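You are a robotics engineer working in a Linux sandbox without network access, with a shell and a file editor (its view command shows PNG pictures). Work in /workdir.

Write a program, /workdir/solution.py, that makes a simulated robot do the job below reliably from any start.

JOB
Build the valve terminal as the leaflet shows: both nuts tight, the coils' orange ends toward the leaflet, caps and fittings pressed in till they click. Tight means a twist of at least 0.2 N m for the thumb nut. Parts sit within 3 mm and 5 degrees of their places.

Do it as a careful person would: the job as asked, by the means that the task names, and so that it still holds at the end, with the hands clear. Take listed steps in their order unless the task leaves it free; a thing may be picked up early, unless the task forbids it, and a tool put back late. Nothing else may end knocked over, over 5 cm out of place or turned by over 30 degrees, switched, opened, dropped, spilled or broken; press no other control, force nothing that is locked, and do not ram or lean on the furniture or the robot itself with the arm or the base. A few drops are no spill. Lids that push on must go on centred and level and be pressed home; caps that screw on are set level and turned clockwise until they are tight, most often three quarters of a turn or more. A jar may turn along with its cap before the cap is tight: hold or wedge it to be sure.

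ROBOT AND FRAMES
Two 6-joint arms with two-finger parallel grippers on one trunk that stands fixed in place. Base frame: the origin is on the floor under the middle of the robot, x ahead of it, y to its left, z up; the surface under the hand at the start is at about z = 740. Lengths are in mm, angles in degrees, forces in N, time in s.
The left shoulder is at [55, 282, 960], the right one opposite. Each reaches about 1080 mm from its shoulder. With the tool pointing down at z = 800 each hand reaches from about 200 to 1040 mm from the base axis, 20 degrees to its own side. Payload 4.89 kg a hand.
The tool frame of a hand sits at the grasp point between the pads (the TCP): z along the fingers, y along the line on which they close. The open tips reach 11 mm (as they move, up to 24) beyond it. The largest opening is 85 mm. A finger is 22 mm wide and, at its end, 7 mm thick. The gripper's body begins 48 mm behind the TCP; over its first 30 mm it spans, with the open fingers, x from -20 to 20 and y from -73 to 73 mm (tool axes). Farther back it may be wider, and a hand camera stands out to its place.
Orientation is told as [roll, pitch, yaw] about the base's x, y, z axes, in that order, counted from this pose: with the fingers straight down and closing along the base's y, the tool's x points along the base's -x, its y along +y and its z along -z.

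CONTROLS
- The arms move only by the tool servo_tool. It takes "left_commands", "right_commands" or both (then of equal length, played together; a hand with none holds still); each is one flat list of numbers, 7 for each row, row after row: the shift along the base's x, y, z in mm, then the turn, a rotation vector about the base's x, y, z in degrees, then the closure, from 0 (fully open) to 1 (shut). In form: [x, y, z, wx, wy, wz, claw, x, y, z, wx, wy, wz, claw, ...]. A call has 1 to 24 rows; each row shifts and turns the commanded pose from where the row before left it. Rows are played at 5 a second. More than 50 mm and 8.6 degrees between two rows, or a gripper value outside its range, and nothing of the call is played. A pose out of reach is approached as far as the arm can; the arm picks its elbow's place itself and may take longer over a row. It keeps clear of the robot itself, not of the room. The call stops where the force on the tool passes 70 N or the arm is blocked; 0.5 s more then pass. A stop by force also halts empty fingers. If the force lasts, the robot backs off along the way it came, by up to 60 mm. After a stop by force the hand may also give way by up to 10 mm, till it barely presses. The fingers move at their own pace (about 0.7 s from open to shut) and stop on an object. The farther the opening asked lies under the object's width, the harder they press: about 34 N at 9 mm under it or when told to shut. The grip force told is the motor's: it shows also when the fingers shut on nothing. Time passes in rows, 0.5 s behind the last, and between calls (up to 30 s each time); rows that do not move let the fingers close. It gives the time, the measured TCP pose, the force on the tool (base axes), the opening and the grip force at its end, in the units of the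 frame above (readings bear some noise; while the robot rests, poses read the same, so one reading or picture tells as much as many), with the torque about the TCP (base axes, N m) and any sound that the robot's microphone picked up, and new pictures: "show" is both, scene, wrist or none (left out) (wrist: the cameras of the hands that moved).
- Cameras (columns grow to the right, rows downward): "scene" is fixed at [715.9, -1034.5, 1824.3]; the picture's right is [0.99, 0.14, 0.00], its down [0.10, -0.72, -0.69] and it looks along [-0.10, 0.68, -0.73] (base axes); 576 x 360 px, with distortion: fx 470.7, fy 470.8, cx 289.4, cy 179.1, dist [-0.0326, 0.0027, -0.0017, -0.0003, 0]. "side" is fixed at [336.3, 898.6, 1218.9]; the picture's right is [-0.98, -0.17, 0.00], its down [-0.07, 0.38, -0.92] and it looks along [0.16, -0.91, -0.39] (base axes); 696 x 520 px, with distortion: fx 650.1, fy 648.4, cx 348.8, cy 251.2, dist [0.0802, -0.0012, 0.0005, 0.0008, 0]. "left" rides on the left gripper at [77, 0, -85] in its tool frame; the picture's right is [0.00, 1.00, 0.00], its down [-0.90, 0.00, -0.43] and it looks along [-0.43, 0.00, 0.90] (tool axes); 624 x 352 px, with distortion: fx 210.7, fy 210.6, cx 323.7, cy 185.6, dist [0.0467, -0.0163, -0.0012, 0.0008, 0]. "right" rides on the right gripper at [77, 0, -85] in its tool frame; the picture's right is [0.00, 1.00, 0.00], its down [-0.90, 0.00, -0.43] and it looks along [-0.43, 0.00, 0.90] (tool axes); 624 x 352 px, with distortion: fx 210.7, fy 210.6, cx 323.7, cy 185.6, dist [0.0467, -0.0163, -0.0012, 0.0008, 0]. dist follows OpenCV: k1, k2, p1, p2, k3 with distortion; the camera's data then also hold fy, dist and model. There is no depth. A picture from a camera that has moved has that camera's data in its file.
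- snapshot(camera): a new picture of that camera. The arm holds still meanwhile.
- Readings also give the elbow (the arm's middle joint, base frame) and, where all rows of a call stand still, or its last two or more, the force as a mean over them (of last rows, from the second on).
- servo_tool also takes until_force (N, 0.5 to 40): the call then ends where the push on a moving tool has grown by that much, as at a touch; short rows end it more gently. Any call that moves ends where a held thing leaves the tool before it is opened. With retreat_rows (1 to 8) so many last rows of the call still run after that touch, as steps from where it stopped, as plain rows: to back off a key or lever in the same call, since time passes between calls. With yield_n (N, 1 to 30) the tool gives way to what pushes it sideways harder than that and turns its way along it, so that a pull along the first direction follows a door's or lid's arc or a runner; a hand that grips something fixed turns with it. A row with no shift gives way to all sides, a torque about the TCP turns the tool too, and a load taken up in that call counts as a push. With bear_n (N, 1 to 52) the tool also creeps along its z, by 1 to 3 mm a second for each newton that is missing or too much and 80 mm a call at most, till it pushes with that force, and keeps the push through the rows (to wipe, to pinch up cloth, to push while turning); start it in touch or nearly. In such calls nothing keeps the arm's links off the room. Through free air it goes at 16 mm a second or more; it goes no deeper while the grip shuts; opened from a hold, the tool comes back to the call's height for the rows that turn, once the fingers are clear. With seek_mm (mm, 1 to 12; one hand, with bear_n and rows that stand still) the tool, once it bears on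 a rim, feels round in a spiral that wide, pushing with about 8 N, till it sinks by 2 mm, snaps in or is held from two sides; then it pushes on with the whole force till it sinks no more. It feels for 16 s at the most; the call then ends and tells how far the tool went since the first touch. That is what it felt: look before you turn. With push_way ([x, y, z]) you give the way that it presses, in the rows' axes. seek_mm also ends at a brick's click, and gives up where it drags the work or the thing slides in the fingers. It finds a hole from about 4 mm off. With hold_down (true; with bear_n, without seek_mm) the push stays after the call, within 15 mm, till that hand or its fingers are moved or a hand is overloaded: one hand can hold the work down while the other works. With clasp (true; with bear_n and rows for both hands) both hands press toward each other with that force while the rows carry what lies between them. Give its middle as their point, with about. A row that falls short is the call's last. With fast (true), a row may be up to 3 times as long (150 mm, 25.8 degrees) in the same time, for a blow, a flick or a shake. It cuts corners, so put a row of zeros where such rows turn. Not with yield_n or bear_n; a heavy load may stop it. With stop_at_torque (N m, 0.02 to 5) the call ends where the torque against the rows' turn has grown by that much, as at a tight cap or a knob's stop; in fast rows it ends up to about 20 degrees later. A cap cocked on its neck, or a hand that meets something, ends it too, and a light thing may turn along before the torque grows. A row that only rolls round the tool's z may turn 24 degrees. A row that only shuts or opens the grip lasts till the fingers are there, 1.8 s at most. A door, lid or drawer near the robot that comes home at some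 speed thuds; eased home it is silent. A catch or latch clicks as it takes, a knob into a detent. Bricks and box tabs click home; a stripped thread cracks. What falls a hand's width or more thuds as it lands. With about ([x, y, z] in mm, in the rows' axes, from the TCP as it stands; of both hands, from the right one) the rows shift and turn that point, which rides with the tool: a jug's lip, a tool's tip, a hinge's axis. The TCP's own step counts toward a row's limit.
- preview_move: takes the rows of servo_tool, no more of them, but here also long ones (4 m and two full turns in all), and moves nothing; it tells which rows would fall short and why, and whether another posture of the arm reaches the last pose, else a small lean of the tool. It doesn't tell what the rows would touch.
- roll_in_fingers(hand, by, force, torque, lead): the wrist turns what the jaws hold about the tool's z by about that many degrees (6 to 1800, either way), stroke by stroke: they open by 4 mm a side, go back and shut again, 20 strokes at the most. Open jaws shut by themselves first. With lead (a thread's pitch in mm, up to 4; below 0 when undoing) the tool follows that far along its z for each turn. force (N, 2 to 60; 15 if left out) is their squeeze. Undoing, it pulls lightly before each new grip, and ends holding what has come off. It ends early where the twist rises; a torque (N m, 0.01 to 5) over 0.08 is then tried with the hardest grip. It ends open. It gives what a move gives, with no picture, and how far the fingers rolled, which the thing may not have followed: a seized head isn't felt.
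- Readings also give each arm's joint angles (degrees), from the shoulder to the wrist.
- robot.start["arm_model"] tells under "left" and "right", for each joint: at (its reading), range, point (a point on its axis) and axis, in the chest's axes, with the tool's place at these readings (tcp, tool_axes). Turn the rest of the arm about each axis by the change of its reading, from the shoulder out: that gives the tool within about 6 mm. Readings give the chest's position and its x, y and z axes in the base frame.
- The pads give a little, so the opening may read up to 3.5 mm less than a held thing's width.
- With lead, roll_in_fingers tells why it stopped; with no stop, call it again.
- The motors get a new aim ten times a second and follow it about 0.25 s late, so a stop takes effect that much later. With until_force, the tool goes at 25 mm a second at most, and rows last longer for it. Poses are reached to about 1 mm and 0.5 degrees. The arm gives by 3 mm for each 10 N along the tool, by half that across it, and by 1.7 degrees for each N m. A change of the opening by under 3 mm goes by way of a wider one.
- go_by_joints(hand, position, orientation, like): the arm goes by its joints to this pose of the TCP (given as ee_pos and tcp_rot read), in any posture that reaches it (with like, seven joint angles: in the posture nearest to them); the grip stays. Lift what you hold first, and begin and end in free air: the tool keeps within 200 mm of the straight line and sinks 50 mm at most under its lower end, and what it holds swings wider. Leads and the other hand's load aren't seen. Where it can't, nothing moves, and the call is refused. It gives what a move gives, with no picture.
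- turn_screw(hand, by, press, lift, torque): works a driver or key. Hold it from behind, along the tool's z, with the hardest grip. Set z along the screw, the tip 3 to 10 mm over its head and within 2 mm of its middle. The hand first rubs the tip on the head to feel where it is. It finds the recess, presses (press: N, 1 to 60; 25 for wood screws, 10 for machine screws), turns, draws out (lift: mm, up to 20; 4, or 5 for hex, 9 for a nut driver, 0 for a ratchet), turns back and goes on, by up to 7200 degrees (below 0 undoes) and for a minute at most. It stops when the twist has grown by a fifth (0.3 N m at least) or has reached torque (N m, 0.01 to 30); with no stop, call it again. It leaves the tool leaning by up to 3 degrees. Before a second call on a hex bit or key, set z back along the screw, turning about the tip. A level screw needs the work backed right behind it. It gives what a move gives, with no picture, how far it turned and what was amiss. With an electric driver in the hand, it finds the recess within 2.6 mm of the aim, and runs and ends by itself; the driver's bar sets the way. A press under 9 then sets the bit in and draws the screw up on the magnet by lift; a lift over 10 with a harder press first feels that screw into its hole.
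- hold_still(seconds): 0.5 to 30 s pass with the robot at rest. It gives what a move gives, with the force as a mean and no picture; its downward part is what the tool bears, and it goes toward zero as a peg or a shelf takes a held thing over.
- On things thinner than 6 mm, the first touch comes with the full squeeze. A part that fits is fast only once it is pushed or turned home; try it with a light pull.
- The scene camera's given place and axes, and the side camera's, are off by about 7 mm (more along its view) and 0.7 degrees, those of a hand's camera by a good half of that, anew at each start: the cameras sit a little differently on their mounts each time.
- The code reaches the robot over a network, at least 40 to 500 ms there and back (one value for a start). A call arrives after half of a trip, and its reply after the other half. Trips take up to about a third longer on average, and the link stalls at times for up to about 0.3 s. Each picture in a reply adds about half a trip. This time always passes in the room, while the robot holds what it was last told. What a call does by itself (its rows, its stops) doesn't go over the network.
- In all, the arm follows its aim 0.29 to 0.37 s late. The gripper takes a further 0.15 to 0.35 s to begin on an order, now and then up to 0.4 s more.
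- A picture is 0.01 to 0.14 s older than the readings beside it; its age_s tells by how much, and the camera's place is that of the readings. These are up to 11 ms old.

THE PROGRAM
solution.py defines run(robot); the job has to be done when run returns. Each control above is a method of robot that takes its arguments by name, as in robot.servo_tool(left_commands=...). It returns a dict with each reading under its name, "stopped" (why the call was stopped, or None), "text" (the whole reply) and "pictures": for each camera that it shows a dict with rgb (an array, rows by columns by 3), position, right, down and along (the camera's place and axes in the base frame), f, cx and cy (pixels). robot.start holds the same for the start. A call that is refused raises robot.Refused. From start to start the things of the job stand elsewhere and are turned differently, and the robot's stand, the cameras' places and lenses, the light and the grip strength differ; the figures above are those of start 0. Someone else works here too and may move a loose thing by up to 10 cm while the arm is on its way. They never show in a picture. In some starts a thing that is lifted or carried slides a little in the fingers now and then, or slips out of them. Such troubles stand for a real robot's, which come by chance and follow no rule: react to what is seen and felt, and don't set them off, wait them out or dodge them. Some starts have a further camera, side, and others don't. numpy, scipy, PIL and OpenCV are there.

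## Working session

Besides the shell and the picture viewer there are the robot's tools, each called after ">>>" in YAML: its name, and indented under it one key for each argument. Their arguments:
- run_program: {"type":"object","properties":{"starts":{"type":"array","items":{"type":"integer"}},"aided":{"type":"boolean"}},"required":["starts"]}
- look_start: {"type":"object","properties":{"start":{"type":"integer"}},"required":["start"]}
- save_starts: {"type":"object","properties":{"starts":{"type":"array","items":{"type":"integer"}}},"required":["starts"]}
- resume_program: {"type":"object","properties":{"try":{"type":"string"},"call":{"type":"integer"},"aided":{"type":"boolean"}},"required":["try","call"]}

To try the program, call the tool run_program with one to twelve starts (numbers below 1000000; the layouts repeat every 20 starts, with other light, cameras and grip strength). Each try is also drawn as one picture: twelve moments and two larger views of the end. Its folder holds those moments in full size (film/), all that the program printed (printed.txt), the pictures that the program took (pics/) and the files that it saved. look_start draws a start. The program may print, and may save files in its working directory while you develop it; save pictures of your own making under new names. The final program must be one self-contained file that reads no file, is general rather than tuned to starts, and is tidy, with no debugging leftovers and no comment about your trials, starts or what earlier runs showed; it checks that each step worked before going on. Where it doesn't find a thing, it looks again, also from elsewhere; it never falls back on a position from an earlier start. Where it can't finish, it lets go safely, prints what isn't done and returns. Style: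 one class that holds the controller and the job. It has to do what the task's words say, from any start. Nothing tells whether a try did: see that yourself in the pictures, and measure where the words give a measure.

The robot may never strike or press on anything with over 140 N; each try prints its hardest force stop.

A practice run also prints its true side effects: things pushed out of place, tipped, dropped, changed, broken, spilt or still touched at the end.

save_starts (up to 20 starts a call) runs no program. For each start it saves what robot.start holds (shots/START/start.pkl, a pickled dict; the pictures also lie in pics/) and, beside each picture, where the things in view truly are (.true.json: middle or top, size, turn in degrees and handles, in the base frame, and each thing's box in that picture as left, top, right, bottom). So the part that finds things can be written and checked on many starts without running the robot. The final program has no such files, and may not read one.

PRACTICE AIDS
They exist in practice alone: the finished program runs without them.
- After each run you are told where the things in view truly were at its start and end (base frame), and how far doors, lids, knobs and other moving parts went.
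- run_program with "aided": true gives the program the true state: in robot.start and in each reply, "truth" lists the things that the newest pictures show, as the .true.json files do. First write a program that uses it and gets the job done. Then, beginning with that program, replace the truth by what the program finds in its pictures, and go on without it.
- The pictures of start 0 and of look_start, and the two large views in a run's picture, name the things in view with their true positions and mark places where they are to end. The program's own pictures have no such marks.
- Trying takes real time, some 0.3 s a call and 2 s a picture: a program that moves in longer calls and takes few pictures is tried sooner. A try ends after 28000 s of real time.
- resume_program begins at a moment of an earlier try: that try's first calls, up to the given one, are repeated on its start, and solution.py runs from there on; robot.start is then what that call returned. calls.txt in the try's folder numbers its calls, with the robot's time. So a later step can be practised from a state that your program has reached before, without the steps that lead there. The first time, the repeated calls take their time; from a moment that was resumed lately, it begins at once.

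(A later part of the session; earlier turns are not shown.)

>>> run_program:
  starts: [408,500,503,507,510,514,515,516,519,504,509,508]
  aided: false

```text
start 408: the program ran to its end; ended at 1407 s after 531 calls; force stops 0; side effects: none; picture: runs/031_start408/film.png
truly, at the start (base frame, mm): blue solenoid valve middle [593.0, 200.0, 776.0], turned -89.0 degrees; solenoid coil middle [651.0, -437.0, 757.0], turned 97.0 degrees; white solenoid valve middle [668.0, 138.0, 776.0], turned -76.0 degrees; solenoid coil middle [377.0, -249.0, 753.0], turned -173.0 degrees; white solenoid valve middle [504.0, 220.0, 772.0], turned 1.0 degrees; solenoid coil middle [854.0, -358.0, 753.0], turned -128.0 degrees; blue solenoid valve middle [689.0, 339.0, 772.0], turned 86.0 degrees; solenoid coil middle [596.0, -517.0, 753.0], turned 135.0 degrees; clamp bar middle [688.0, -95.0, 745.0], turned -90.0 degrees; red coil cap middle [792.0, 14.0, 751.0], turned -45.0 degrees; red coil cap middle [793.0, -97.0, 751.0], turned 75.0 degrees; red coil cap middle [499.0, -8.0, 747.0], turned 154.0 degrees; red coil cap middle [407.0, -169.0, 747.0], turned -23.0 degrees; thumb nut middle [520.0, -200.0, 747.0], turned -131.0 degrees; thumb nut middle [474.0, -134.0, 747.0], turned 47.0 degrees; exhaust silencer middle [654.0, -274.0, 765.0], turned 109.0 degrees
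truly, at the end (base frame, mm): blue solenoid valve middle [592.0, -35.0, 796.0], turned -90.0 degrees; solenoid coil middle [631.0, -185.0, 805.0], turned -89.0 degrees; white solenoid valve middle [592.0, -85.0, 796.0], turned -92.0 degrees; solenoid coil middle [630.0, -34.0, 805.0], turned -90.0 degrees; white solenoid valve middle [592.0, -135.0, 796.0], turned -89.0 degrees; solenoid coil middle [630.0, -135.0, 805.0], turned -90.0 degrees; blue solenoid valve middle [593.0, -185.0, 796.0], turned -90.0 degrees; solenoid coil middle [631.0, -87.0, 805.0], turned -90.0 degrees; clamp bar middle [586.0, -110.0, 797.0], turned -90.0 degrees; red coil cap middle [625.0, -185.0, 825.0], turned -35.0 degrees; red coil cap middle [624.0, -134.0, 825.0], turned 91.0 degrees; red coil cap middle [624.0, -86.0, 825.0], turned -143.0 degrees; red coil cap middle [624.0, -34.0, 825.0], turned -9.0 degrees; thumb nut middle [585.0, -226.0, 810.0], turned -169.0 degrees; thumb nut middle [586.0, 6.0, 810.0], turned 43.0 degrees; exhaust silencer middle [574.0, 46.0, 775.0], turned -164.0 degrees
The valve terminal is built.

start 500: the program ran to its end; ended at 1342 s after 505 calls; force stops 0; side effects: none; picture: runs/031_start500/film.png
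truly, at the start (base frame, mm): blue solenoid valve middle [582.0, 278.0, 776.0], turned -90.0 degrees; solenoid coil middle [579.0, -382.0, 757.0], turned -171.0 degrees; white solenoid valve middle [382.0, 173.0, 772.0], turned 15.0 degrees; solenoid coil middle [538.0, -471.0, 753.0], turned 66.0 degrees; white solenoid valve middle [700.0, 246.0, 776.0], turned 103.0 degrees; solenoid coil middle [384.0, -253.0, 753.0], turned 72.0 degrees; blue solenoid valve middle [521.0, 390.0, 772.0], turned 39.0 degrees; solenoid coil middle [446.0, -486.0, 753.0], turned -146.0 degrees; clamp bar middle [619.0, -81.0, 745.0], turned -84.0 degrees; red coil cap middle [633.0, 92.0, 747.0], turned -11.0 degrees; red coil cap middle [633.0, 138.0, 747.0], turned 161.0 degrees; red coil cap middle [428.0, -189.0, 747.0], turned -126.0 degrees; red coil cap middle [433.0, -35.0, 747.0], turned -33.0 degrees; thumb nut middle [636.0, -249.0, 747.0], turned -180.0 degrees; thumb nut middle [728.0, -226.0, 751.0], turned -147.0 degrees; exhaust silencer middle [786.0, -371.0, 765.0], turned -48.0 degrees
truly, at the end (base frame, mm): blue solenoid valve middle [543.0, 15.0, 796.0], turned -90.0 degrees; solenoid coil middle [581.0, 16.0, 805.0], turned -89.0 degrees; white solenoid valve middle [542.0, -35.0, 796.0], turned -90.0 degrees; solenoid coil middle [581.0, -85.0, 805.0], turned -90.0 degrees; white solenoid valve middle [543.0, -85.0, 796.0], turned -90.0 degrees; solenoid coil middle [581.0, -135.0, 805.0], turned -90.0 degrees; blue solenoid valve middle [542.0, -135.0, 796.0], turned -90.0 degrees; solenoid coil middle [581.0, -36.0, 805.0], turned -91.0 degrees; clamp bar middle [536.0, -60.0, 797.0], turned -90.0 degrees; red coil cap middle [574.0, -135.0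, 825.0], turned -2.0 degrees; red coil cap middle [575.0, -85.0, 825.0], turned 91.0 degrees; red coil cap middle [574.0, -36.0, 825.0], turned -106.0 degrees; red coil cap middle [575.0, 15.0, 825.0], turned -18.0 degrees; thumb nut middle [536.0, 56.0, 810.0], turned -138.0 degrees; thumb nut middle [535.0, -176.0, 810.0], turned -153.0 degrees; exhaust silencer middle [524.0, 96.0, 775.0], turned 65.0 degrees
The valve terminal is built.

start 503: the program ran to its end; ended at 1562 s after 492 calls; force stops 0; side effects: none; picture: runs/031_start503/film.png
truly, at the start (base frame, mm): blue solenoid valve middle [683.0, 366.0, 772.0], turned -65.0 degrees; solenoid coil middle [631.0, -339.0, 757.0], turned 77.0 degrees; white solenoid valve middle [435.0, -24.0, 772.0], turned 105.0 degrees; solenoid coil middle [452.0, -439.0, 753.0], turned -96.0 degrees; white solenoid valve middle [813.0, 214.0, 772.0], turned 176.0 degrees; solenoid coil middle [843.0, -457.0, 753.0], turned 74.0 degrees; blue solenoid valve middle [530.0, 208.0, 776.0], turned 175.0 degrees; solenoid coil middle [445.0, -320.0, 753.0], turned -74.0 degrees; clamp bar middle [613.0, -98.0, 745.0], turned -92.0 degrees; red coil cap middle [694.0, -95.0, 751.0], turned -127.0 degrees; red coil cap middle [750.0, -8.0, 751.0], turned 91.0 degrees; red coil cap middle [705.0, -261.0, 747.0], turned 124.0 degrees; red coil cap middle [811.0, -326.0, 747.0], turned -34.0 degrees; thumb nut middle [486.0, -165.0, 747.0], turned -164.0 degrees; thumb nut middle [352.0, -90.0, 747.0], turned 94.0 degrees; exhaust silencer middle [745.0, -310.0, 769.0], turned -90.0 degrees
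truly, at the end (base frame, mm): blue solenoid valve middle [542.0, 15.0, 796.0], turned -90.0 degrees; solenoid coil middle [580.0, -85.0, 805.0], turned -90.0 degrees; white solenoid valve middle [542.0, -85.0, 796.0], turned -90.0 degrees; solenoid coil middle [580.0, -35.0, 805.0], turned -90.0 degrees; white solenoid valve middle [542.0, -35.0, 796.0], turned -90.0 degrees; solenoid coil middle [580.0, -135.0, 805.0], turned -89.0 degrees; blue solenoid valve middle [542.0, -135.0, 796.0], turned -90.0 degrees; solenoid coil middle [580.0, 15.0, 805.0], turned -90.0 degrees; clamp bar middle [535.0, -60.0, 797.0], turned -90.0 degrees; red coil cap middle [574.0, -135.0, 825.0], turned -115.0 degrees; red coil cap middle [574.0, -85.0, 825.0], turned 112.0 degrees; red coil cap middle [574.0, -35.0, 825.0], turned 65.0 degrees; red coil cap middle [574.0, 16.0, 825.0], turned -38.0 degrees; thumb nut middle [536.0, -176.0, 810.0], turned -174.0 degrees; thumb nut middle [536.0, 56.0, 810.0], turned 76.0 degrees; exhaust silencer middle [572.0, 96.0, 775.0], turned -63.0 degrees
The valve terminal is built.

start 507: the program ran to its end; ended at 2386 s after 867 calls; force stops 0; side effects: none; picture: runs/031_start507/film.png
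truly, at the start (base frame, mm): blue solenoid valve middle [614.0, 525.0, 772.0], turned 146.0 degrees; solenoid coil middle [401.0, -95.0, 753.0], turned -61.0 degrees; white solenoid valve middle [575.0, 357.0, 776.0], turned 23.0 degrees; solenoid coil middle [613.0, -176.0, 753.0], turned 99.0 degrees; white solenoid valve middle [809.0, 471.0, 772.0], turned 159.0 degrees; solenoid coil middle [507.0, -169.0, 753.0], turned -162.0 degrees; blue solenoid valve middle [670.0, 353.0, 776.0], turned 68.0 degrees; solenoid coil middle [727.0, -370.0, 753.0], turned 94.0 degrees; clamp bar middle [685.0, 39.0, 745.0], turned -87.0 degrees; red coil cap middle [794.0, 297.0, 747.0], turned -119.0 degrees; red coil cap middle [747.0, -36.0, 751.0], turned 156.0 degrees; red coil cap middle [525.0, 75.0, 747.0], turned 30.0 degrees; red coil cap middle [746.0, 12.0, 751.0], turned -173.0 degrees; thumb nut middle [477.0, 112.0, 747.0], turned 113.0 degrees; thumb nut middle [520.0, 25.0, 747.0], turned 95.0 degrees; exhaust silencer middle [889.0, -180.0, 765.0], turned -163.0 degrees
truly, at the end (base frame, mm): blue solenoid valve middle [592.0, 115.0, 796.0], turned -90.0 degrees; solenoid coil middle [630.0, 64.0, 805.0], turned -90.0 degrees; white solenoid valve middle [591.0, 65.0, 796.0], turned -90.0 degrees; solenoid coil middle [630.0, -36.0, 805.0], turned -91.0 degrees; white solenoid valve middle [592.0, 15.0, 796.0], turned -90.0 degrees; solenoid coil middle [630.0, 115.0, 805.0], turned -90.0 degrees; blue solenoid valve middle [592.0, -35.0, 796.0], turned -90.0 degrees; solenoid coil middle [630.0, 15.0, 805.0], turned -90.0 degrees; clamp bar middle [585.0, 41.0, 797.0], turned 90.0 degrees; red coil cap middle [624.0, 115.0, 825.0], turned -127.0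 degrees; red coil cap middle [624.0, -36.0, 825.0], turned -175.0 degrees; red coil cap middle [623.0, 65.0, 825.0], turned 15.0 degrees; red coil cap middle [624.0, 15.0, 825.0], turned 156.0 degrees; thumb nut middle [586.0, 156.0, 810.0], turned 103.0 degrees; thumb nut middle [585.0, -76.0, 810.0], turned 55.0 degrees; exhaust silencer middle [574.0, 196.0, 775.0], turned 110.0 degrees
Trouble: the bar does not go onto its seat.
Trouble: the bar does not go onto its seat.
Trouble: the bar does not go onto its seat.
Trouble: the coil slipped out of the fingers.
The valve terminal is built.

start 510: the program ran to its end; ended at 1524 s after 511 calls; force stops 0; side effects: none; picture: runs/031_start510/film.png
truly, at the start (base frame, mm): blue solenoid valve middle [604.0, 217.0, 776.0], turned 90.0 degrees; solenoid coil middle [598.0, -401.0, 757.0], turned 121.0 degrees; white solenoid valve middle [404.0, 78.0, 772.0], turned 63.0 degrees; solenoid coil middle [677.0, -458.0, 757.0], turned -119.0 degrees; white solenoid valve middle [563.0, 371.0, 772.0], turned 97.0 degrees; solenoid coil middle [661.0, -394.0, 757.0], turned 34.0 degrees; blue solenoid valve middle [730.0, 154.0, 776.0], turned 137.0 degrees; solenoid coil middle [445.0, -187.0, 753.0], turned 0.0 degrees; clamp bar middle [666.0, -101.0, 745.0], turned -94.0 degrees; red coil cap middle [892.0, 162.0, 747.0], turned -154.0 degrees; red coil cap middle [439.0, -15.0, 747.0], turned 29.0 degrees; red coil cap middle [678.0, 61.0, 747.0], turned 47.0 degrees; red coil cap middle [781.0, -207.0, 751.0], turned -106.0 degrees; thumb nut middle [595.0, -328.0, 747.0], turned -146.0 degrees; thumb nut middle [370.0, -143.0, 747.0], turned -169.0 degrees; exhaust silencer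 middle [365.0, -396.0, 765.0], turned -114.0 degrees
truly, at the end (base frame, mm): blue solenoid valve middle [592.0, -185.0, 796.0], turned -90.0 degrees; solenoid coil middle [631.0, -185.0, 805.0], turned -90.0 degrees; white solenoid valve middle [592.0, -85.0, 796.0], turned -90.0 degrees; solenoid coil middle [631.0, -35.0, 805.0], turned -90.0 degrees; white solenoid valve middle [592.0, -135.0, 796.0], turned -89.0 degrees; solenoid coil middle [630.0, -135.0, 805.0], turned -90.0 degrees; blue solenoid valve middle [592.0, -35.0, 796.0], turned -89.0 degrees; solenoid coil middle [631.0, -86.0, 805.0], turned -91.0 degrees; clamp bar middle [586.0, -110.0, 797.0], turned -90.0 degrees; red coil cap middle [624.0, -185.0, 825.0], turned -155.0 degrees; red coil cap middle [624.0, -35.0, 825.0], turned 30.0 degrees; red coil cap middle [624.0, -135.0, 825.0], turned 126.0 degrees; red coil cap middle [624.0, -85.0, 825.0], turned -96.0 degrees; thumb nut middle [586.0, -226.0, 810.0], turned 108.0 degrees; thumb nut middle [585.0, 6.0, 810.0], turned 153.0 degrees; exhaust silencer middle [574.0, 46.0, 775.0], turned -101.0 degrees
The valve terminal is built.

start 514: the program ran to its end; ended at 1545 s after 529 calls; force stops 0; side effects: none; picture: runs/031_start514/film.png
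truly, at the start (base frame, mm): blue solenoid valve middle [433.0, 34.0, 772.0], turned -68.0 degrees; solenoid coil middle [496.0, -85.0, 753.0], turned 11.0 degrees; white solenoid valve middle [638.0, 324.0, 776.0], turned 176.0 degrees; solenoid coil middle [622.0, -368.0, 757.0], turned 17.0 degrees; white solenoid valve middle [775.0, 418.0, 772.0], turned 147.0 degrees; solenoid coil middle [441.0, -334.0, 753.0], turned -87.0 degrees; blue solenoid valve middle [569.0, 439.0, 772.0], turned 133.0 degrees; solenoid coil middle [414.0, -195.0, 753.0], turned 0.0 degrees; clamp bar middle [673.0, -10.0, 745.0], turned -89.0 degrees; red coil cap middle [554.0, 187.0, 747.0], turned -145.0 degrees; red coil cap middle [778.0, 1.0, 751.0], turned 121.0 degrees; red coil cap middle [664.0, 151.0, 747.0], turned -46.0 degrees; red coil cap middle [791.0, -186.0, 751.0], turned 176.0 degrees; thumb nut middle [787.0, -38.0, 751.0], turned 174.0 degrees; thumb nut middle [914.0, -304.0, 747.0], turned -24.0 degrees; exhaust silencer middle [534.0, -155.0, 765.0], turned -4.0 degrees
truly, at the end (base frame, mm): blue solenoid valve middle [592.0, 65.0, 796.0], turned -90.0 degrees; solenoid coil middle [631.0, 15.0, 805.0], turned -90.0 degrees; white solenoid valve middle [592.0, 15.0, 796.0], turned -90.0 degrees; solenoid coil middle [630.0, -36.0, 805.0], turned -90.0 degrees; white solenoid valve middle [592.0, -35.0, 796.0], turned -91.0 degrees; solenoid coil middle [630.0, 65.0, 805.0], turned -90.0 degrees; blue solenoid valve middle [592.0, -85.0, 796.0], turned -90.0 degrees; solenoid coil middle [630.0, -86.0, 805.0], turned -90.0 degrees; clamp bar middle [586.0, -11.0, 797.0], turned -90.0 degrees; red coil cap middle [624.0, 15.0, 825.0], turned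 -170.0 degrees; red coil cap middle [624.0, 65.0, 825.0], turned 27.0 degrees; red coil cap middle [624.0, -35.0, 825.0], turned -70.0 degrees; red coil cap middle [624.0, -86.0, 825.0], turned -180.0 degrees; thumb nut middle [585.0, -126.0, 810.0], turned 117.0 degrees; thumb nut middle [585.0, 106.0, 810.0], turned -21.0 degrees; exhaust silencer middle [574.0, 146.0, 775.0], turned 64.0 degrees
Trouble: the coil could not be taken.
The valve terminal is built.

start 515: the program ran to its end; ended at 1494 s after 512 calls; force stops 0; side effects: none; picture: runs/031_start515/film.png
truly, at the start (base frame, mm): blue solenoid valve middle [608.0, 127.0, 776.0], turned 178.0 degrees; solenoid coil middle [570.0, -408.0, 757.0], turned 97.0 degrees; white solenoid valve middle [449.0, -49.0, 772.0], turned -81.0 degrees; solenoid coil middle [506.0, -367.0, 753.0], turned -37.0 degrees; white solenoid valve middle [707.0, 107.0, 776.0], turned 20.0 degrees; solenoid coil middle [440.0, -520.0, 753.0], turned 10.0 degrees; blue solenoid valve middle [532.0, 282.0, 772.0], turned -97.0 degrees; solenoid coil middle [607.0, -569.0, 753.0], turned -113.0 degrees; clamp bar middle [632.0, -189.0, 745.0], turned -92.0 degrees; red coil cap middle [640.0, -4.0, 747.0], turned -8.0 degrees; red coil cap middle [712.0, -266.0, 751.0], turned 111.0 degrees; red coil cap middle [730.0, -303.0, 751.0], turned 14.0 degrees; red coil cap middle [475.0, -98.0, 747.0], turned 117.0 degrees; thumb nut middle [667.0, -356.0, 747.0], turned -102.0 degrees; thumb nut middle [361.0, -152.0, 747.0], turned -9.0 degrees; exhaust silencer middle [819.0, -510.0, 765.0], turned 60.0 degrees
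truly, at the end (base frame, mm): blue solenoid valve middle [543.0, -235.0, 796.0], turned -89.0 degrees; solenoid coil middle [581.0, -235.0, 805.0], turned -90.0 degrees; white solenoid valve middle [542.0, -135.0, 796.0], turned -90.0 degrees; solenoid coil middle [580.0, -135.0, 805.0], turned -90.0 degrees; white solenoid valve middle [542.0, -185.0, 796.0], turned -90.0 degrees; solenoid coil middle [581.0, -185.0, 805.0], turned -90.0 degrees; blue solenoid valve middle [542.0, -85.0, 796.0], turned -90.0 degrees; solenoid coil middle [580.0, -85.0, 805.0], turned -90.0 degrees; clamp bar middle [535.0, -160.0, 797.0], turned -90.0 degrees; red coil cap middle [574.0, -85.0, 825.0], turned -15.0 degrees; red coil cap middle [574.0, -135.0, 825.0], turned 141.0 degrees; red coil cap middle [574.0, -185.0, 825.0], turned 36.0 degrees; red coil cap middle [575.0, -235.0, 825.0], turned -175.0 degrees; thumb nut middle [536.0, -276.0, 810.0], turned -158.0 degrees; thumb nut middle [535.0, -44.0, 810.0], turned -31.0 degrees; exhaust silencer middle [524.0, -4.0, 775.0], turned 175.0 degrees
The valve terminal is built.

start 516: the program ran to its end; ended at 1424 s after 503 calls; force stops 0; side effects: none; picture: runs/031_start516/film.png
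truly, at the start (base frame, mm): blue solenoid valve middle [640.0, 398.0, 772.0], turned -65.0 degrees; solenoid coil middle [637.0, -394.0, 757.0], turned 127.0 degrees; white solenoid valve middle [869.0, 246.0, 772.0], turned 71.0 degrees; solenoid coil middle [411.0, -253.0, 753.0], turned 117.0 degrees; white solenoid valve middle [681.0, 275.0, 776.0], turned 61.0 degrees; solenoid coil middle [507.0, -168.0, 753.0], turned 127.0 degrees; blue solenoid valve middle [749.0, 215.0, 776.0], turned -89.0 degrees; solenoid coil middle [954.0, -332.0, 753.0], turned 45.0 degrees; clamp bar middle [687.0, -68.0, 745.0], turned -94.0 degrees; red coil cap middle [748.0, 417.0, 747.0], turned 6.0 degrees; red coil cap middle [743.0, -64.0, 751.0], turned -7.0 degrees; red coil cap middle [691.0, 123.0, 747.0], turned 171.0 degrees; red coil cap middle [508.0, 50.0, 747.0], turned 39.0 degrees; thumb nut middle [677.0, -238.0, 747.0], turned -21.0 degrees; thumb nut middle [751.0, -17.0, 751.0], turned -43.0 degrees; exhaust silencer middle [641.0, -475.0, 765.0], turned 17.0 degrees
truly, at the end (base frame, mm): blue solenoid valve middle [592.0, 15.0, 796.0], turned -90.0 degrees; solenoid coil middle [630.0, -84.0, 805.0], turned -89.0 degrees; white solenoid valve middle [591.0, -85.0, 796.0], turned -89.0 degrees; solenoid coil middle [630.0, -35.0, 805.0], turned -90.0 degrees; white solenoid valve middle [592.0, -35.0, 796.0], turned -89.0 degrees; solenoid coil middle [630.0, 15.0, 805.0], turned -90.0 degrees; blue solenoid valve middle [592.0, -135.0, 796.0], turned -90.0 degrees; solenoid coil middle [630.0, -135.0, 805.0], turned -90.0 degrees; clamp bar middle [585.0, -59.0, 797.0], turned -90.0 degrees; red coil cap middle [623.0, -84.0, 825.0], turned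 -45.0 degrees; red coil cap middle [624.0, -135.0, 825.0], turned 10.0 degrees; red coil cap middle [624.0, -35.0, 825.0], turned -130.0 degrees; red coil cap middle [624.0, 16.0, 825.0], turned 55.0 degrees; thumb nut middle [586.0, 56.0, 810.0], turned -20.0 degrees; thumb nut middle [586.0, -176.0, 810.0], turned -59.0 degrees; exhaust silencer middle [622.0, 96.0, 775.0], turned 60.0 degrees
The valve terminal is built.

start 519: the program ran to its end; ended at 1603 s after 604 calls; force stops 0; side effects: none; picture: runs/031_start519/film.png
truly, at the start (base frame, mm): blue solenoid valve middle [662.0, 331.0, 772.0], turned 88.0 degrees; solenoid coil middle [453.0, -209.0, 753.0], turned 66.0 degrees; white solenoid valve middle [629.0, 159.0, 776.0], turned -91.0 degrees; solenoid coil middle [429.0, -456.0, 753.0], turned 30.0 degrees; white solenoid valve middle [656.0, 229.0, 776.0], turned -70.0 degrees; solenoid coil middle [677.0, -429.0, 757.0], turned -104.0 degrees; blue solenoid valve middle [806.0, 324.0, 772.0], turned 54.0 degrees; solenoid coil middle [493.0, -398.0, 753.0], turned -103.0 degrees; clamp bar middle [676.0, -119.0, 745.0], turned -88.0 degrees; red coil cap middle [493.0, 53.0, 747.0], turned 22.0 degrees; red coil cap middle [650.0, -303.0, 747.0], turned 123.0 degrees; red coil cap middle [457.0, -107.0, 747.0], turned -51.0 degrees; red coil cap middle [773.0, -44.0, 751.0], turned -156.0 degrees; thumb nut middle [797.0, -303.0, 749.0], turned 120.0 degrees; thumb nut middle [779.0, -183.0, 751.0], turned -152.0 degrees; exhaust silencer middle [866.0, -402.0, 765.0], turned -40.0 degrees
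truly, at the end (base frame, mm): blue solenoid valve middle [592.0, -185.0, 796.0], turned -90.0 degrees; solenoid coil middle [630.0, -134.0, 805.0], turned -90.0 degrees; white solenoid valve middle [592.0, -85.0, 796.0], turned -89.0 degrees; solenoid coil middle [631.0, -185.0, 805.0], turned -90.0 degrees; white solenoid valve middle [592.0, -135.0, 796.0], turned -89.0 degrees; solenoid coil middle [631.0, -84.0, 805.0], turned -89.0 degrees; blue solenoid valve middle [592.0, -35.0, 796.0], turned -90.0 degrees; solenoid coil middle [630.0, -34.0, 805.0], turned -90.0 degrees; clamp bar middle [586.0, -110.0, 797.0], turned -90.0 degrees; red coil cap middle [624.0, -84.0, 825.0], turned 4.0 degrees; red coil cap middle [624.0, -184.0, 825.0], turned -103.0 degrees; red coil cap middle [624.0, -35.0, 825.0], turned -1.0 degrees; red coil cap middle [624.0, -134.0, 825.0], turned -156.0 degrees; thumb nut middle [586.0, -226.0, 810.0], turned 43.0 degrees; thumb nut middle [585.0, 6.0, 810.0], turned -157.0 degrees; exhaust silencer middle [622.0, 46.0, 775.0], turned -4.0 degrees
The valve terminal is built.

start 504: the program ran to its end; ended at 1944 s after 618 calls; force stops 0; side effects: none; picture: runs/031_start504/film.png
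truly, at the start (base frame, mm): blue solenoid valve middle [444.0, -83.0, 772.0], turned -16.0 degrees; solenoid coil middle [411.0, -343.0, 753.0], turned 33.0 degrees; white solenoid valve middle [603.0, 306.0, 772.0], turned 180.0 degrees; solenoid coil middle [851.0, -471.0, 753.0], turned -94.0 degrees; white solenoid valve middle [838.0, 257.0, 772.0], turned 72.0 degrees; solenoid coil middle [353.0, -488.0, 753.0], turned 177.0 degrees; blue solenoid valve middle [421.0, 60.0, 772.0], turned -163.0 degrees; solenoid coil middle [397.0, -251.0, 753.0], turned 115.0 degrees; clamp bar middle [613.0, -244.0, 745.0], turned -91.0 degrees; red coil cap middle [816.0, 76.0, 747.0], turned -111.0 degrees; red coil cap middle [731.0, -168.0, 751.0], turned -51.0 degrees; red coil cap middle [716.0, -64.0, 751.0], turned 24.0 degrees; red coil cap middle [677.0, -213.0, 747.0], turned 162.0 degrees; thumb nut middle [718.0, -258.0, 751.0], turned 84.0 degrees; thumb nut middle [740.0, -121.0, 751.0], turned -27.0 degrees; exhaust silencer middle [793.0, -421.0, 765.0], turned -61.0 degrees
truly, at the end (base frame, mm): blue solenoid valve middle [542.0, -85.0, 796.0], turned -91.0 degrees; solenoid coil middle [580.0, -185.0, 805.0], turned -90.0 degrees; white solenoid valve middle [542.0, -135.0, 796.0], turned -90.0 degrees; solenoid coil middle [580.0, -85.0, 805.0], turned -90.0 degrees; white solenoid valve middle [542.0, -185.0, 796.0], turned -90.0 degrees; solenoid coil middle [581.0, -235.0, 805.0], turned -90.0 degrees; blue solenoid valve middle [542.0, -235.0, 796.0], turned -90.0 degrees; solenoid coil middle [580.0, -136.0, 805.0], turned -90.0 degrees; clamp bar middle [535.0, -160.0, 797.0], turned -90.0 degrees; red coil cap middle [574.0, -235.0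, 825.0], turned 44.0 degrees; red coil cap middle [574.0, -86.0, 825.0], turned -57.0 degrees; red coil cap middle [574.0, -135.0, 825.0], turned 27.0 degrees; red coil cap middle [574.0, -185.0, 825.0], turned 176.0 degrees; thumb nut middle [535.0, -44.0, 810.0], turned 96.0 degrees; thumb nut middle [535.0, -276.0, 810.0], turned -68.0 degrees; exhaust silencer middle [524.0, -4.0, 775.0], turned 48.0 degrees
Trouble: the coil slipped out of the fingers.
Trouble: the coil slipped out of the fingers.
Trouble: the cap slipped out of the fingers.
The valve terminal is built.

start 509: the program ran to its end; ended at 1490 s after 556 calls; force stops 0; side effects: none; picture: runs/031_start509/film.png
truly, at the start (base frame, mm): blue solenoid valve middle [976.0, 106.0, 772.0], turned -178.0 degrees; solenoid coil middle [568.0, -580.0, 753.0], turned 49.0 degrees; white solenoid valve middle [686.0, 167.0, 776.0], turned 141.0 degrees; solenoid coil middle [496.0, -133.0, 753.0], turned 177.0 degrees; white solenoid valve middle [734.0, 315.0, 772.0], turned -76.0 degrees; solenoid coil middle [677.0, -474.0, 757.0], turned 79.0 degrees; blue solenoid valve middle [832.0, 138.0, 776.0], turned -22.0 degrees; solenoid coil middle [733.0, -478.0, 757.0], turned -73.0 degrees; clamp bar middle [739.0, -117.0, 745.0], turned 93.0 degrees; red coil cap middle [561.0, -22.0, 747.0], turned -158.0 degrees; red coil cap middle [793.0, -100.0, 751.0], turned 21.0 degrees; red coil cap middle [557.0, -69.0, 747.0], turned 54.0 degrees; red coil cap middle [551.0, -150.0, 747.0], turned -131.0 degrees; thumb nut middle [933.0, -478.0, 747.0], turned -96.0 degrees; thumb nut middle [955.0, -583.0, 747.0], turned -180.0 degrees; exhaust silencer middle [761.0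, -573.0, 765.0], turned -130.0 degrees
truly, at the end (base frame, mm): blue solenoid valve middle [642.0, -235.0, 796.0], turned -90.0 degrees; solenoid coil middle [681.0, -235.0, 805.0], turned -90.0 degrees; white solenoid valve middle [643.0, -185.0, 796.0], turned -90.0 degrees; solenoid coil middle [681.0, -135.0, 805.0], turned -90.0 degrees; white solenoid valve middle [643.0, -135.0, 796.0], turned -90.0 degrees; solenoid coil middle [681.0, -184.0, 805.0], turned -91.0 degrees; blue solenoid valve middle [642.0, -85.0, 796.0], turned -90.0 degrees; solenoid coil middle [681.0, -86.0, 805.0], turned -89.0 degrees; clamp bar middle [635.0, -161.0, 797.0], turned 90.0 degrees; red coil cap middle [675.0, -135.0, 825.0], turned -153.0 degrees; red coil cap middle [674.0, -235.0, 825.0], turned -33.0 degrees; red coil cap middle [675.0, -185.0, 825.0], turned 55.0 degrees; red coil cap middle [674.0, -85.0, 825.0], turned -132.0 degrees; thumb nut middle [635.0, -44.0, 810.0], turned -36.0 degrees; thumb nut middle [635.0, -276.0, 810.0], turned 171.0 degrees; exhaust silencer middle [672.0, -4.0, 775.0], turned -75.0 degrees
Trouble: the coil slipped out of the fingers.
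The valve terminal is built.

start 508: the program ran to its end; ended at 1632 s after 548 calls; force stops 0; side effects: none; picture: runs/031_start508/film.png
truly, at the start (base frame, mm): blue solenoid valve middle [593.0, 200.0, 776.0], turned -89.0 degrees; solenoid coil middle [651.0, -437.0, 757.0], turned 97.0 degrees; white solenoid valve middle [668.0, 138.0, 776.0], turned -76.0 degrees; solenoid coil middle [377.0, -249.0, 753.0], turned -173.0 degrees; white solenoid valve middle [504.0, 220.0, 772.0], turned 1.0 degrees; solenoid coil middle [854.0, -358.0, 753.0], turned -128.0 degrees; blue solenoid valve middle [689.0, 339.0, 772.0], turned 86.0 degrees; solenoid coil middle [596.0, -517.0, 753.0], turned 135.0 degrees; clamp bar middle [688.0, -95.0, 745.0], turned -90.0 degrees; red coil cap middle [792.0, 14.0, 751.0], turned -45.0 degrees; red coil cap middle [793.0, -97.0, 751.0], turned 75.0 degrees; red coil cap middle [499.0, -8.0, 747.0], turned 154.0 degrees; red coil cap middle [407.0, -169.0, 747.0], turned -23.0 degrees; thumb nut middle [520.0, -200.0, 747.0], turned -131.0 degrees; thumb nut middle [474.0, -134.0, 747.0], turned 47.0 degrees; exhaust silencer middle [654.0, -274.0, 765.0], turned 109.0 degrees
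truly, at the end (base frame, mm): blue solenoid valve middle [592.0, -35.0, 796.0], turned -90.0 degrees; solenoid coil middle [630.0, -185.0, 805.0], turned -90.0 degrees; white solenoid valve middle [592.0, -85.0, 796.0], turned -91.0 degrees; solenoid coil middle [630.0, -35.0, 805.0], turned -90.0 degrees; white solenoid valve middle [592.0, -135.0, 796.0], turned -90.0 degrees; solenoid coil middle [630.0, -135.0, 805.0], turned -90.0 degrees; blue solenoid valve middle [592.0, -185.0, 796.0], turned -90.0 degrees; solenoid coil middle [630.0, -86.0, 805.0], turned -90.0 degrees; clamp bar middle [586.0, -110.0, 797.0], turned -90.0 degrees; red coil cap middle [624.0, -186.0, 825.0], turned -37.0 degrees; red coil cap middle [624.0, -135.0, 825.0], turned 88.0 degrees; red coil cap middle [624.0, -86.0, 825.0], turned 71.0 degrees; red coil cap middle [624.0, -35.0, 825.0], turned -9.0 degrees; thumb nut middle [586.0, -226.0, 810.0], turned -166.0 degrees; thumb nut middle [585.0, 6.0, 810.0], turned 29.0 degrees; exhaust silencer middle [574.0, 46.0, 775.0], turned -158.0 degrees
Trouble: the blue valve slipped out of the fingers.
Trouble: the coil slipped out of the fingers.
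The valve terminal is built.
```

```bash
cd /workdir; cmp solution.py tmp/solution_v9_clean.py && echo same; cat dev/ends.py; ls runs/031_start507; for d in runs/031_*; do echo $d; cat $d/printed.txt; done
```

```text
same
# end views of all tries of a run: last audit pictures -> tmp/a.png
import sys,glob,cv2,numpy as np,os
ds=sorted(glob.glob(f'/workdir/runs/{sys.argv[1]}_*'))[int(sys.argv[2]):int(sys.argv[3])]
rows=[]
for d in ds:
    f=sorted([x for x in glob.glob(d+'/pics/*.png') if 'left' in x or 'right' in x],key=lambda x:int(os.path.basename(x).split('_')[0]))
    ims=[cv2.imread(x)[20:300,110:540] for x in (f[-6],f[-4],f[-2])]
    im=np.hstack(ims); cv2.putText(im,os.path.basename(d),(4,18),0,.6,(0,0,255),2); rows.append(im)
cv2.imwrite('/workdir/tmp/a.png',np.vstack(rows))
calls.txt
film
film.png
pics
printed.txt
solution.py
runs/031_start408
The valve terminal is built.
runs/031_start500
The valve terminal is built.
runs/031_start503
The valve terminal is built.
runs/031_start504
Trouble: the coil slipped out of the fingers.
Trouble: the coil slipped out of the fingers.
Trouble: the cap slipped out of the fingers.
The valve terminal is built.
runs/031_start507
Trouble: the bar does not go onto its seat.
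Trouble: the bar does not go onto its seat.
Trouble: the bar does not go onto its seat.
Trouble: the coil slipped out of the fingers.
The valve terminal is built.
runs/031_start508
Trouble: the blue valve slipped out of the fingers.
Trouble: the coil slipped out of the fingers.
The valve terminal is built.
runs/031_start509
Trouble: the coil slipped out of the fingers.
The valve terminal is built.
runs/031_start510
The valve terminal is built.
runs/031_start514
Trouble: the coil could not be taken.
The valve terminal is built.
runs/031_start515
The valve terminal is built.
runs/031_start516
The valve terminal is built.
runs/031_start519
The valve terminal is built.
```

```bash
cd /workdir; for i in 0 4 8; do python3 dev/ends.py 031 $i $((i+4)); cp tmp/a.png tmp/end$i.png; done; ls dev | tr '\n' ' '
```

```text
base.py build.py cal0.py cal1.py cl.sh det.sh ends.py eng.py exp.py grips.py hook.py lg.sh mkstate.py mp.py nt.sh pv.py replay.py rolls.py shape.py short.py stat.py sub.py survey_prog.py t1.py t10.py t11.py t12.py t13.py t14.py t15.py t16.py t17.py t18.py t19.py t2.py t20.py t21.py t22.py t23.py t24.py t25.py t26.py t27.py t28.py t29.py t3.py t30.py t31.py t32.py t33.py t34.py t35.py t36.py t4.py t5.py t6.py t7.py t8.py t9.py twists.py vis.py x1.py x2.py x3.py 
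```

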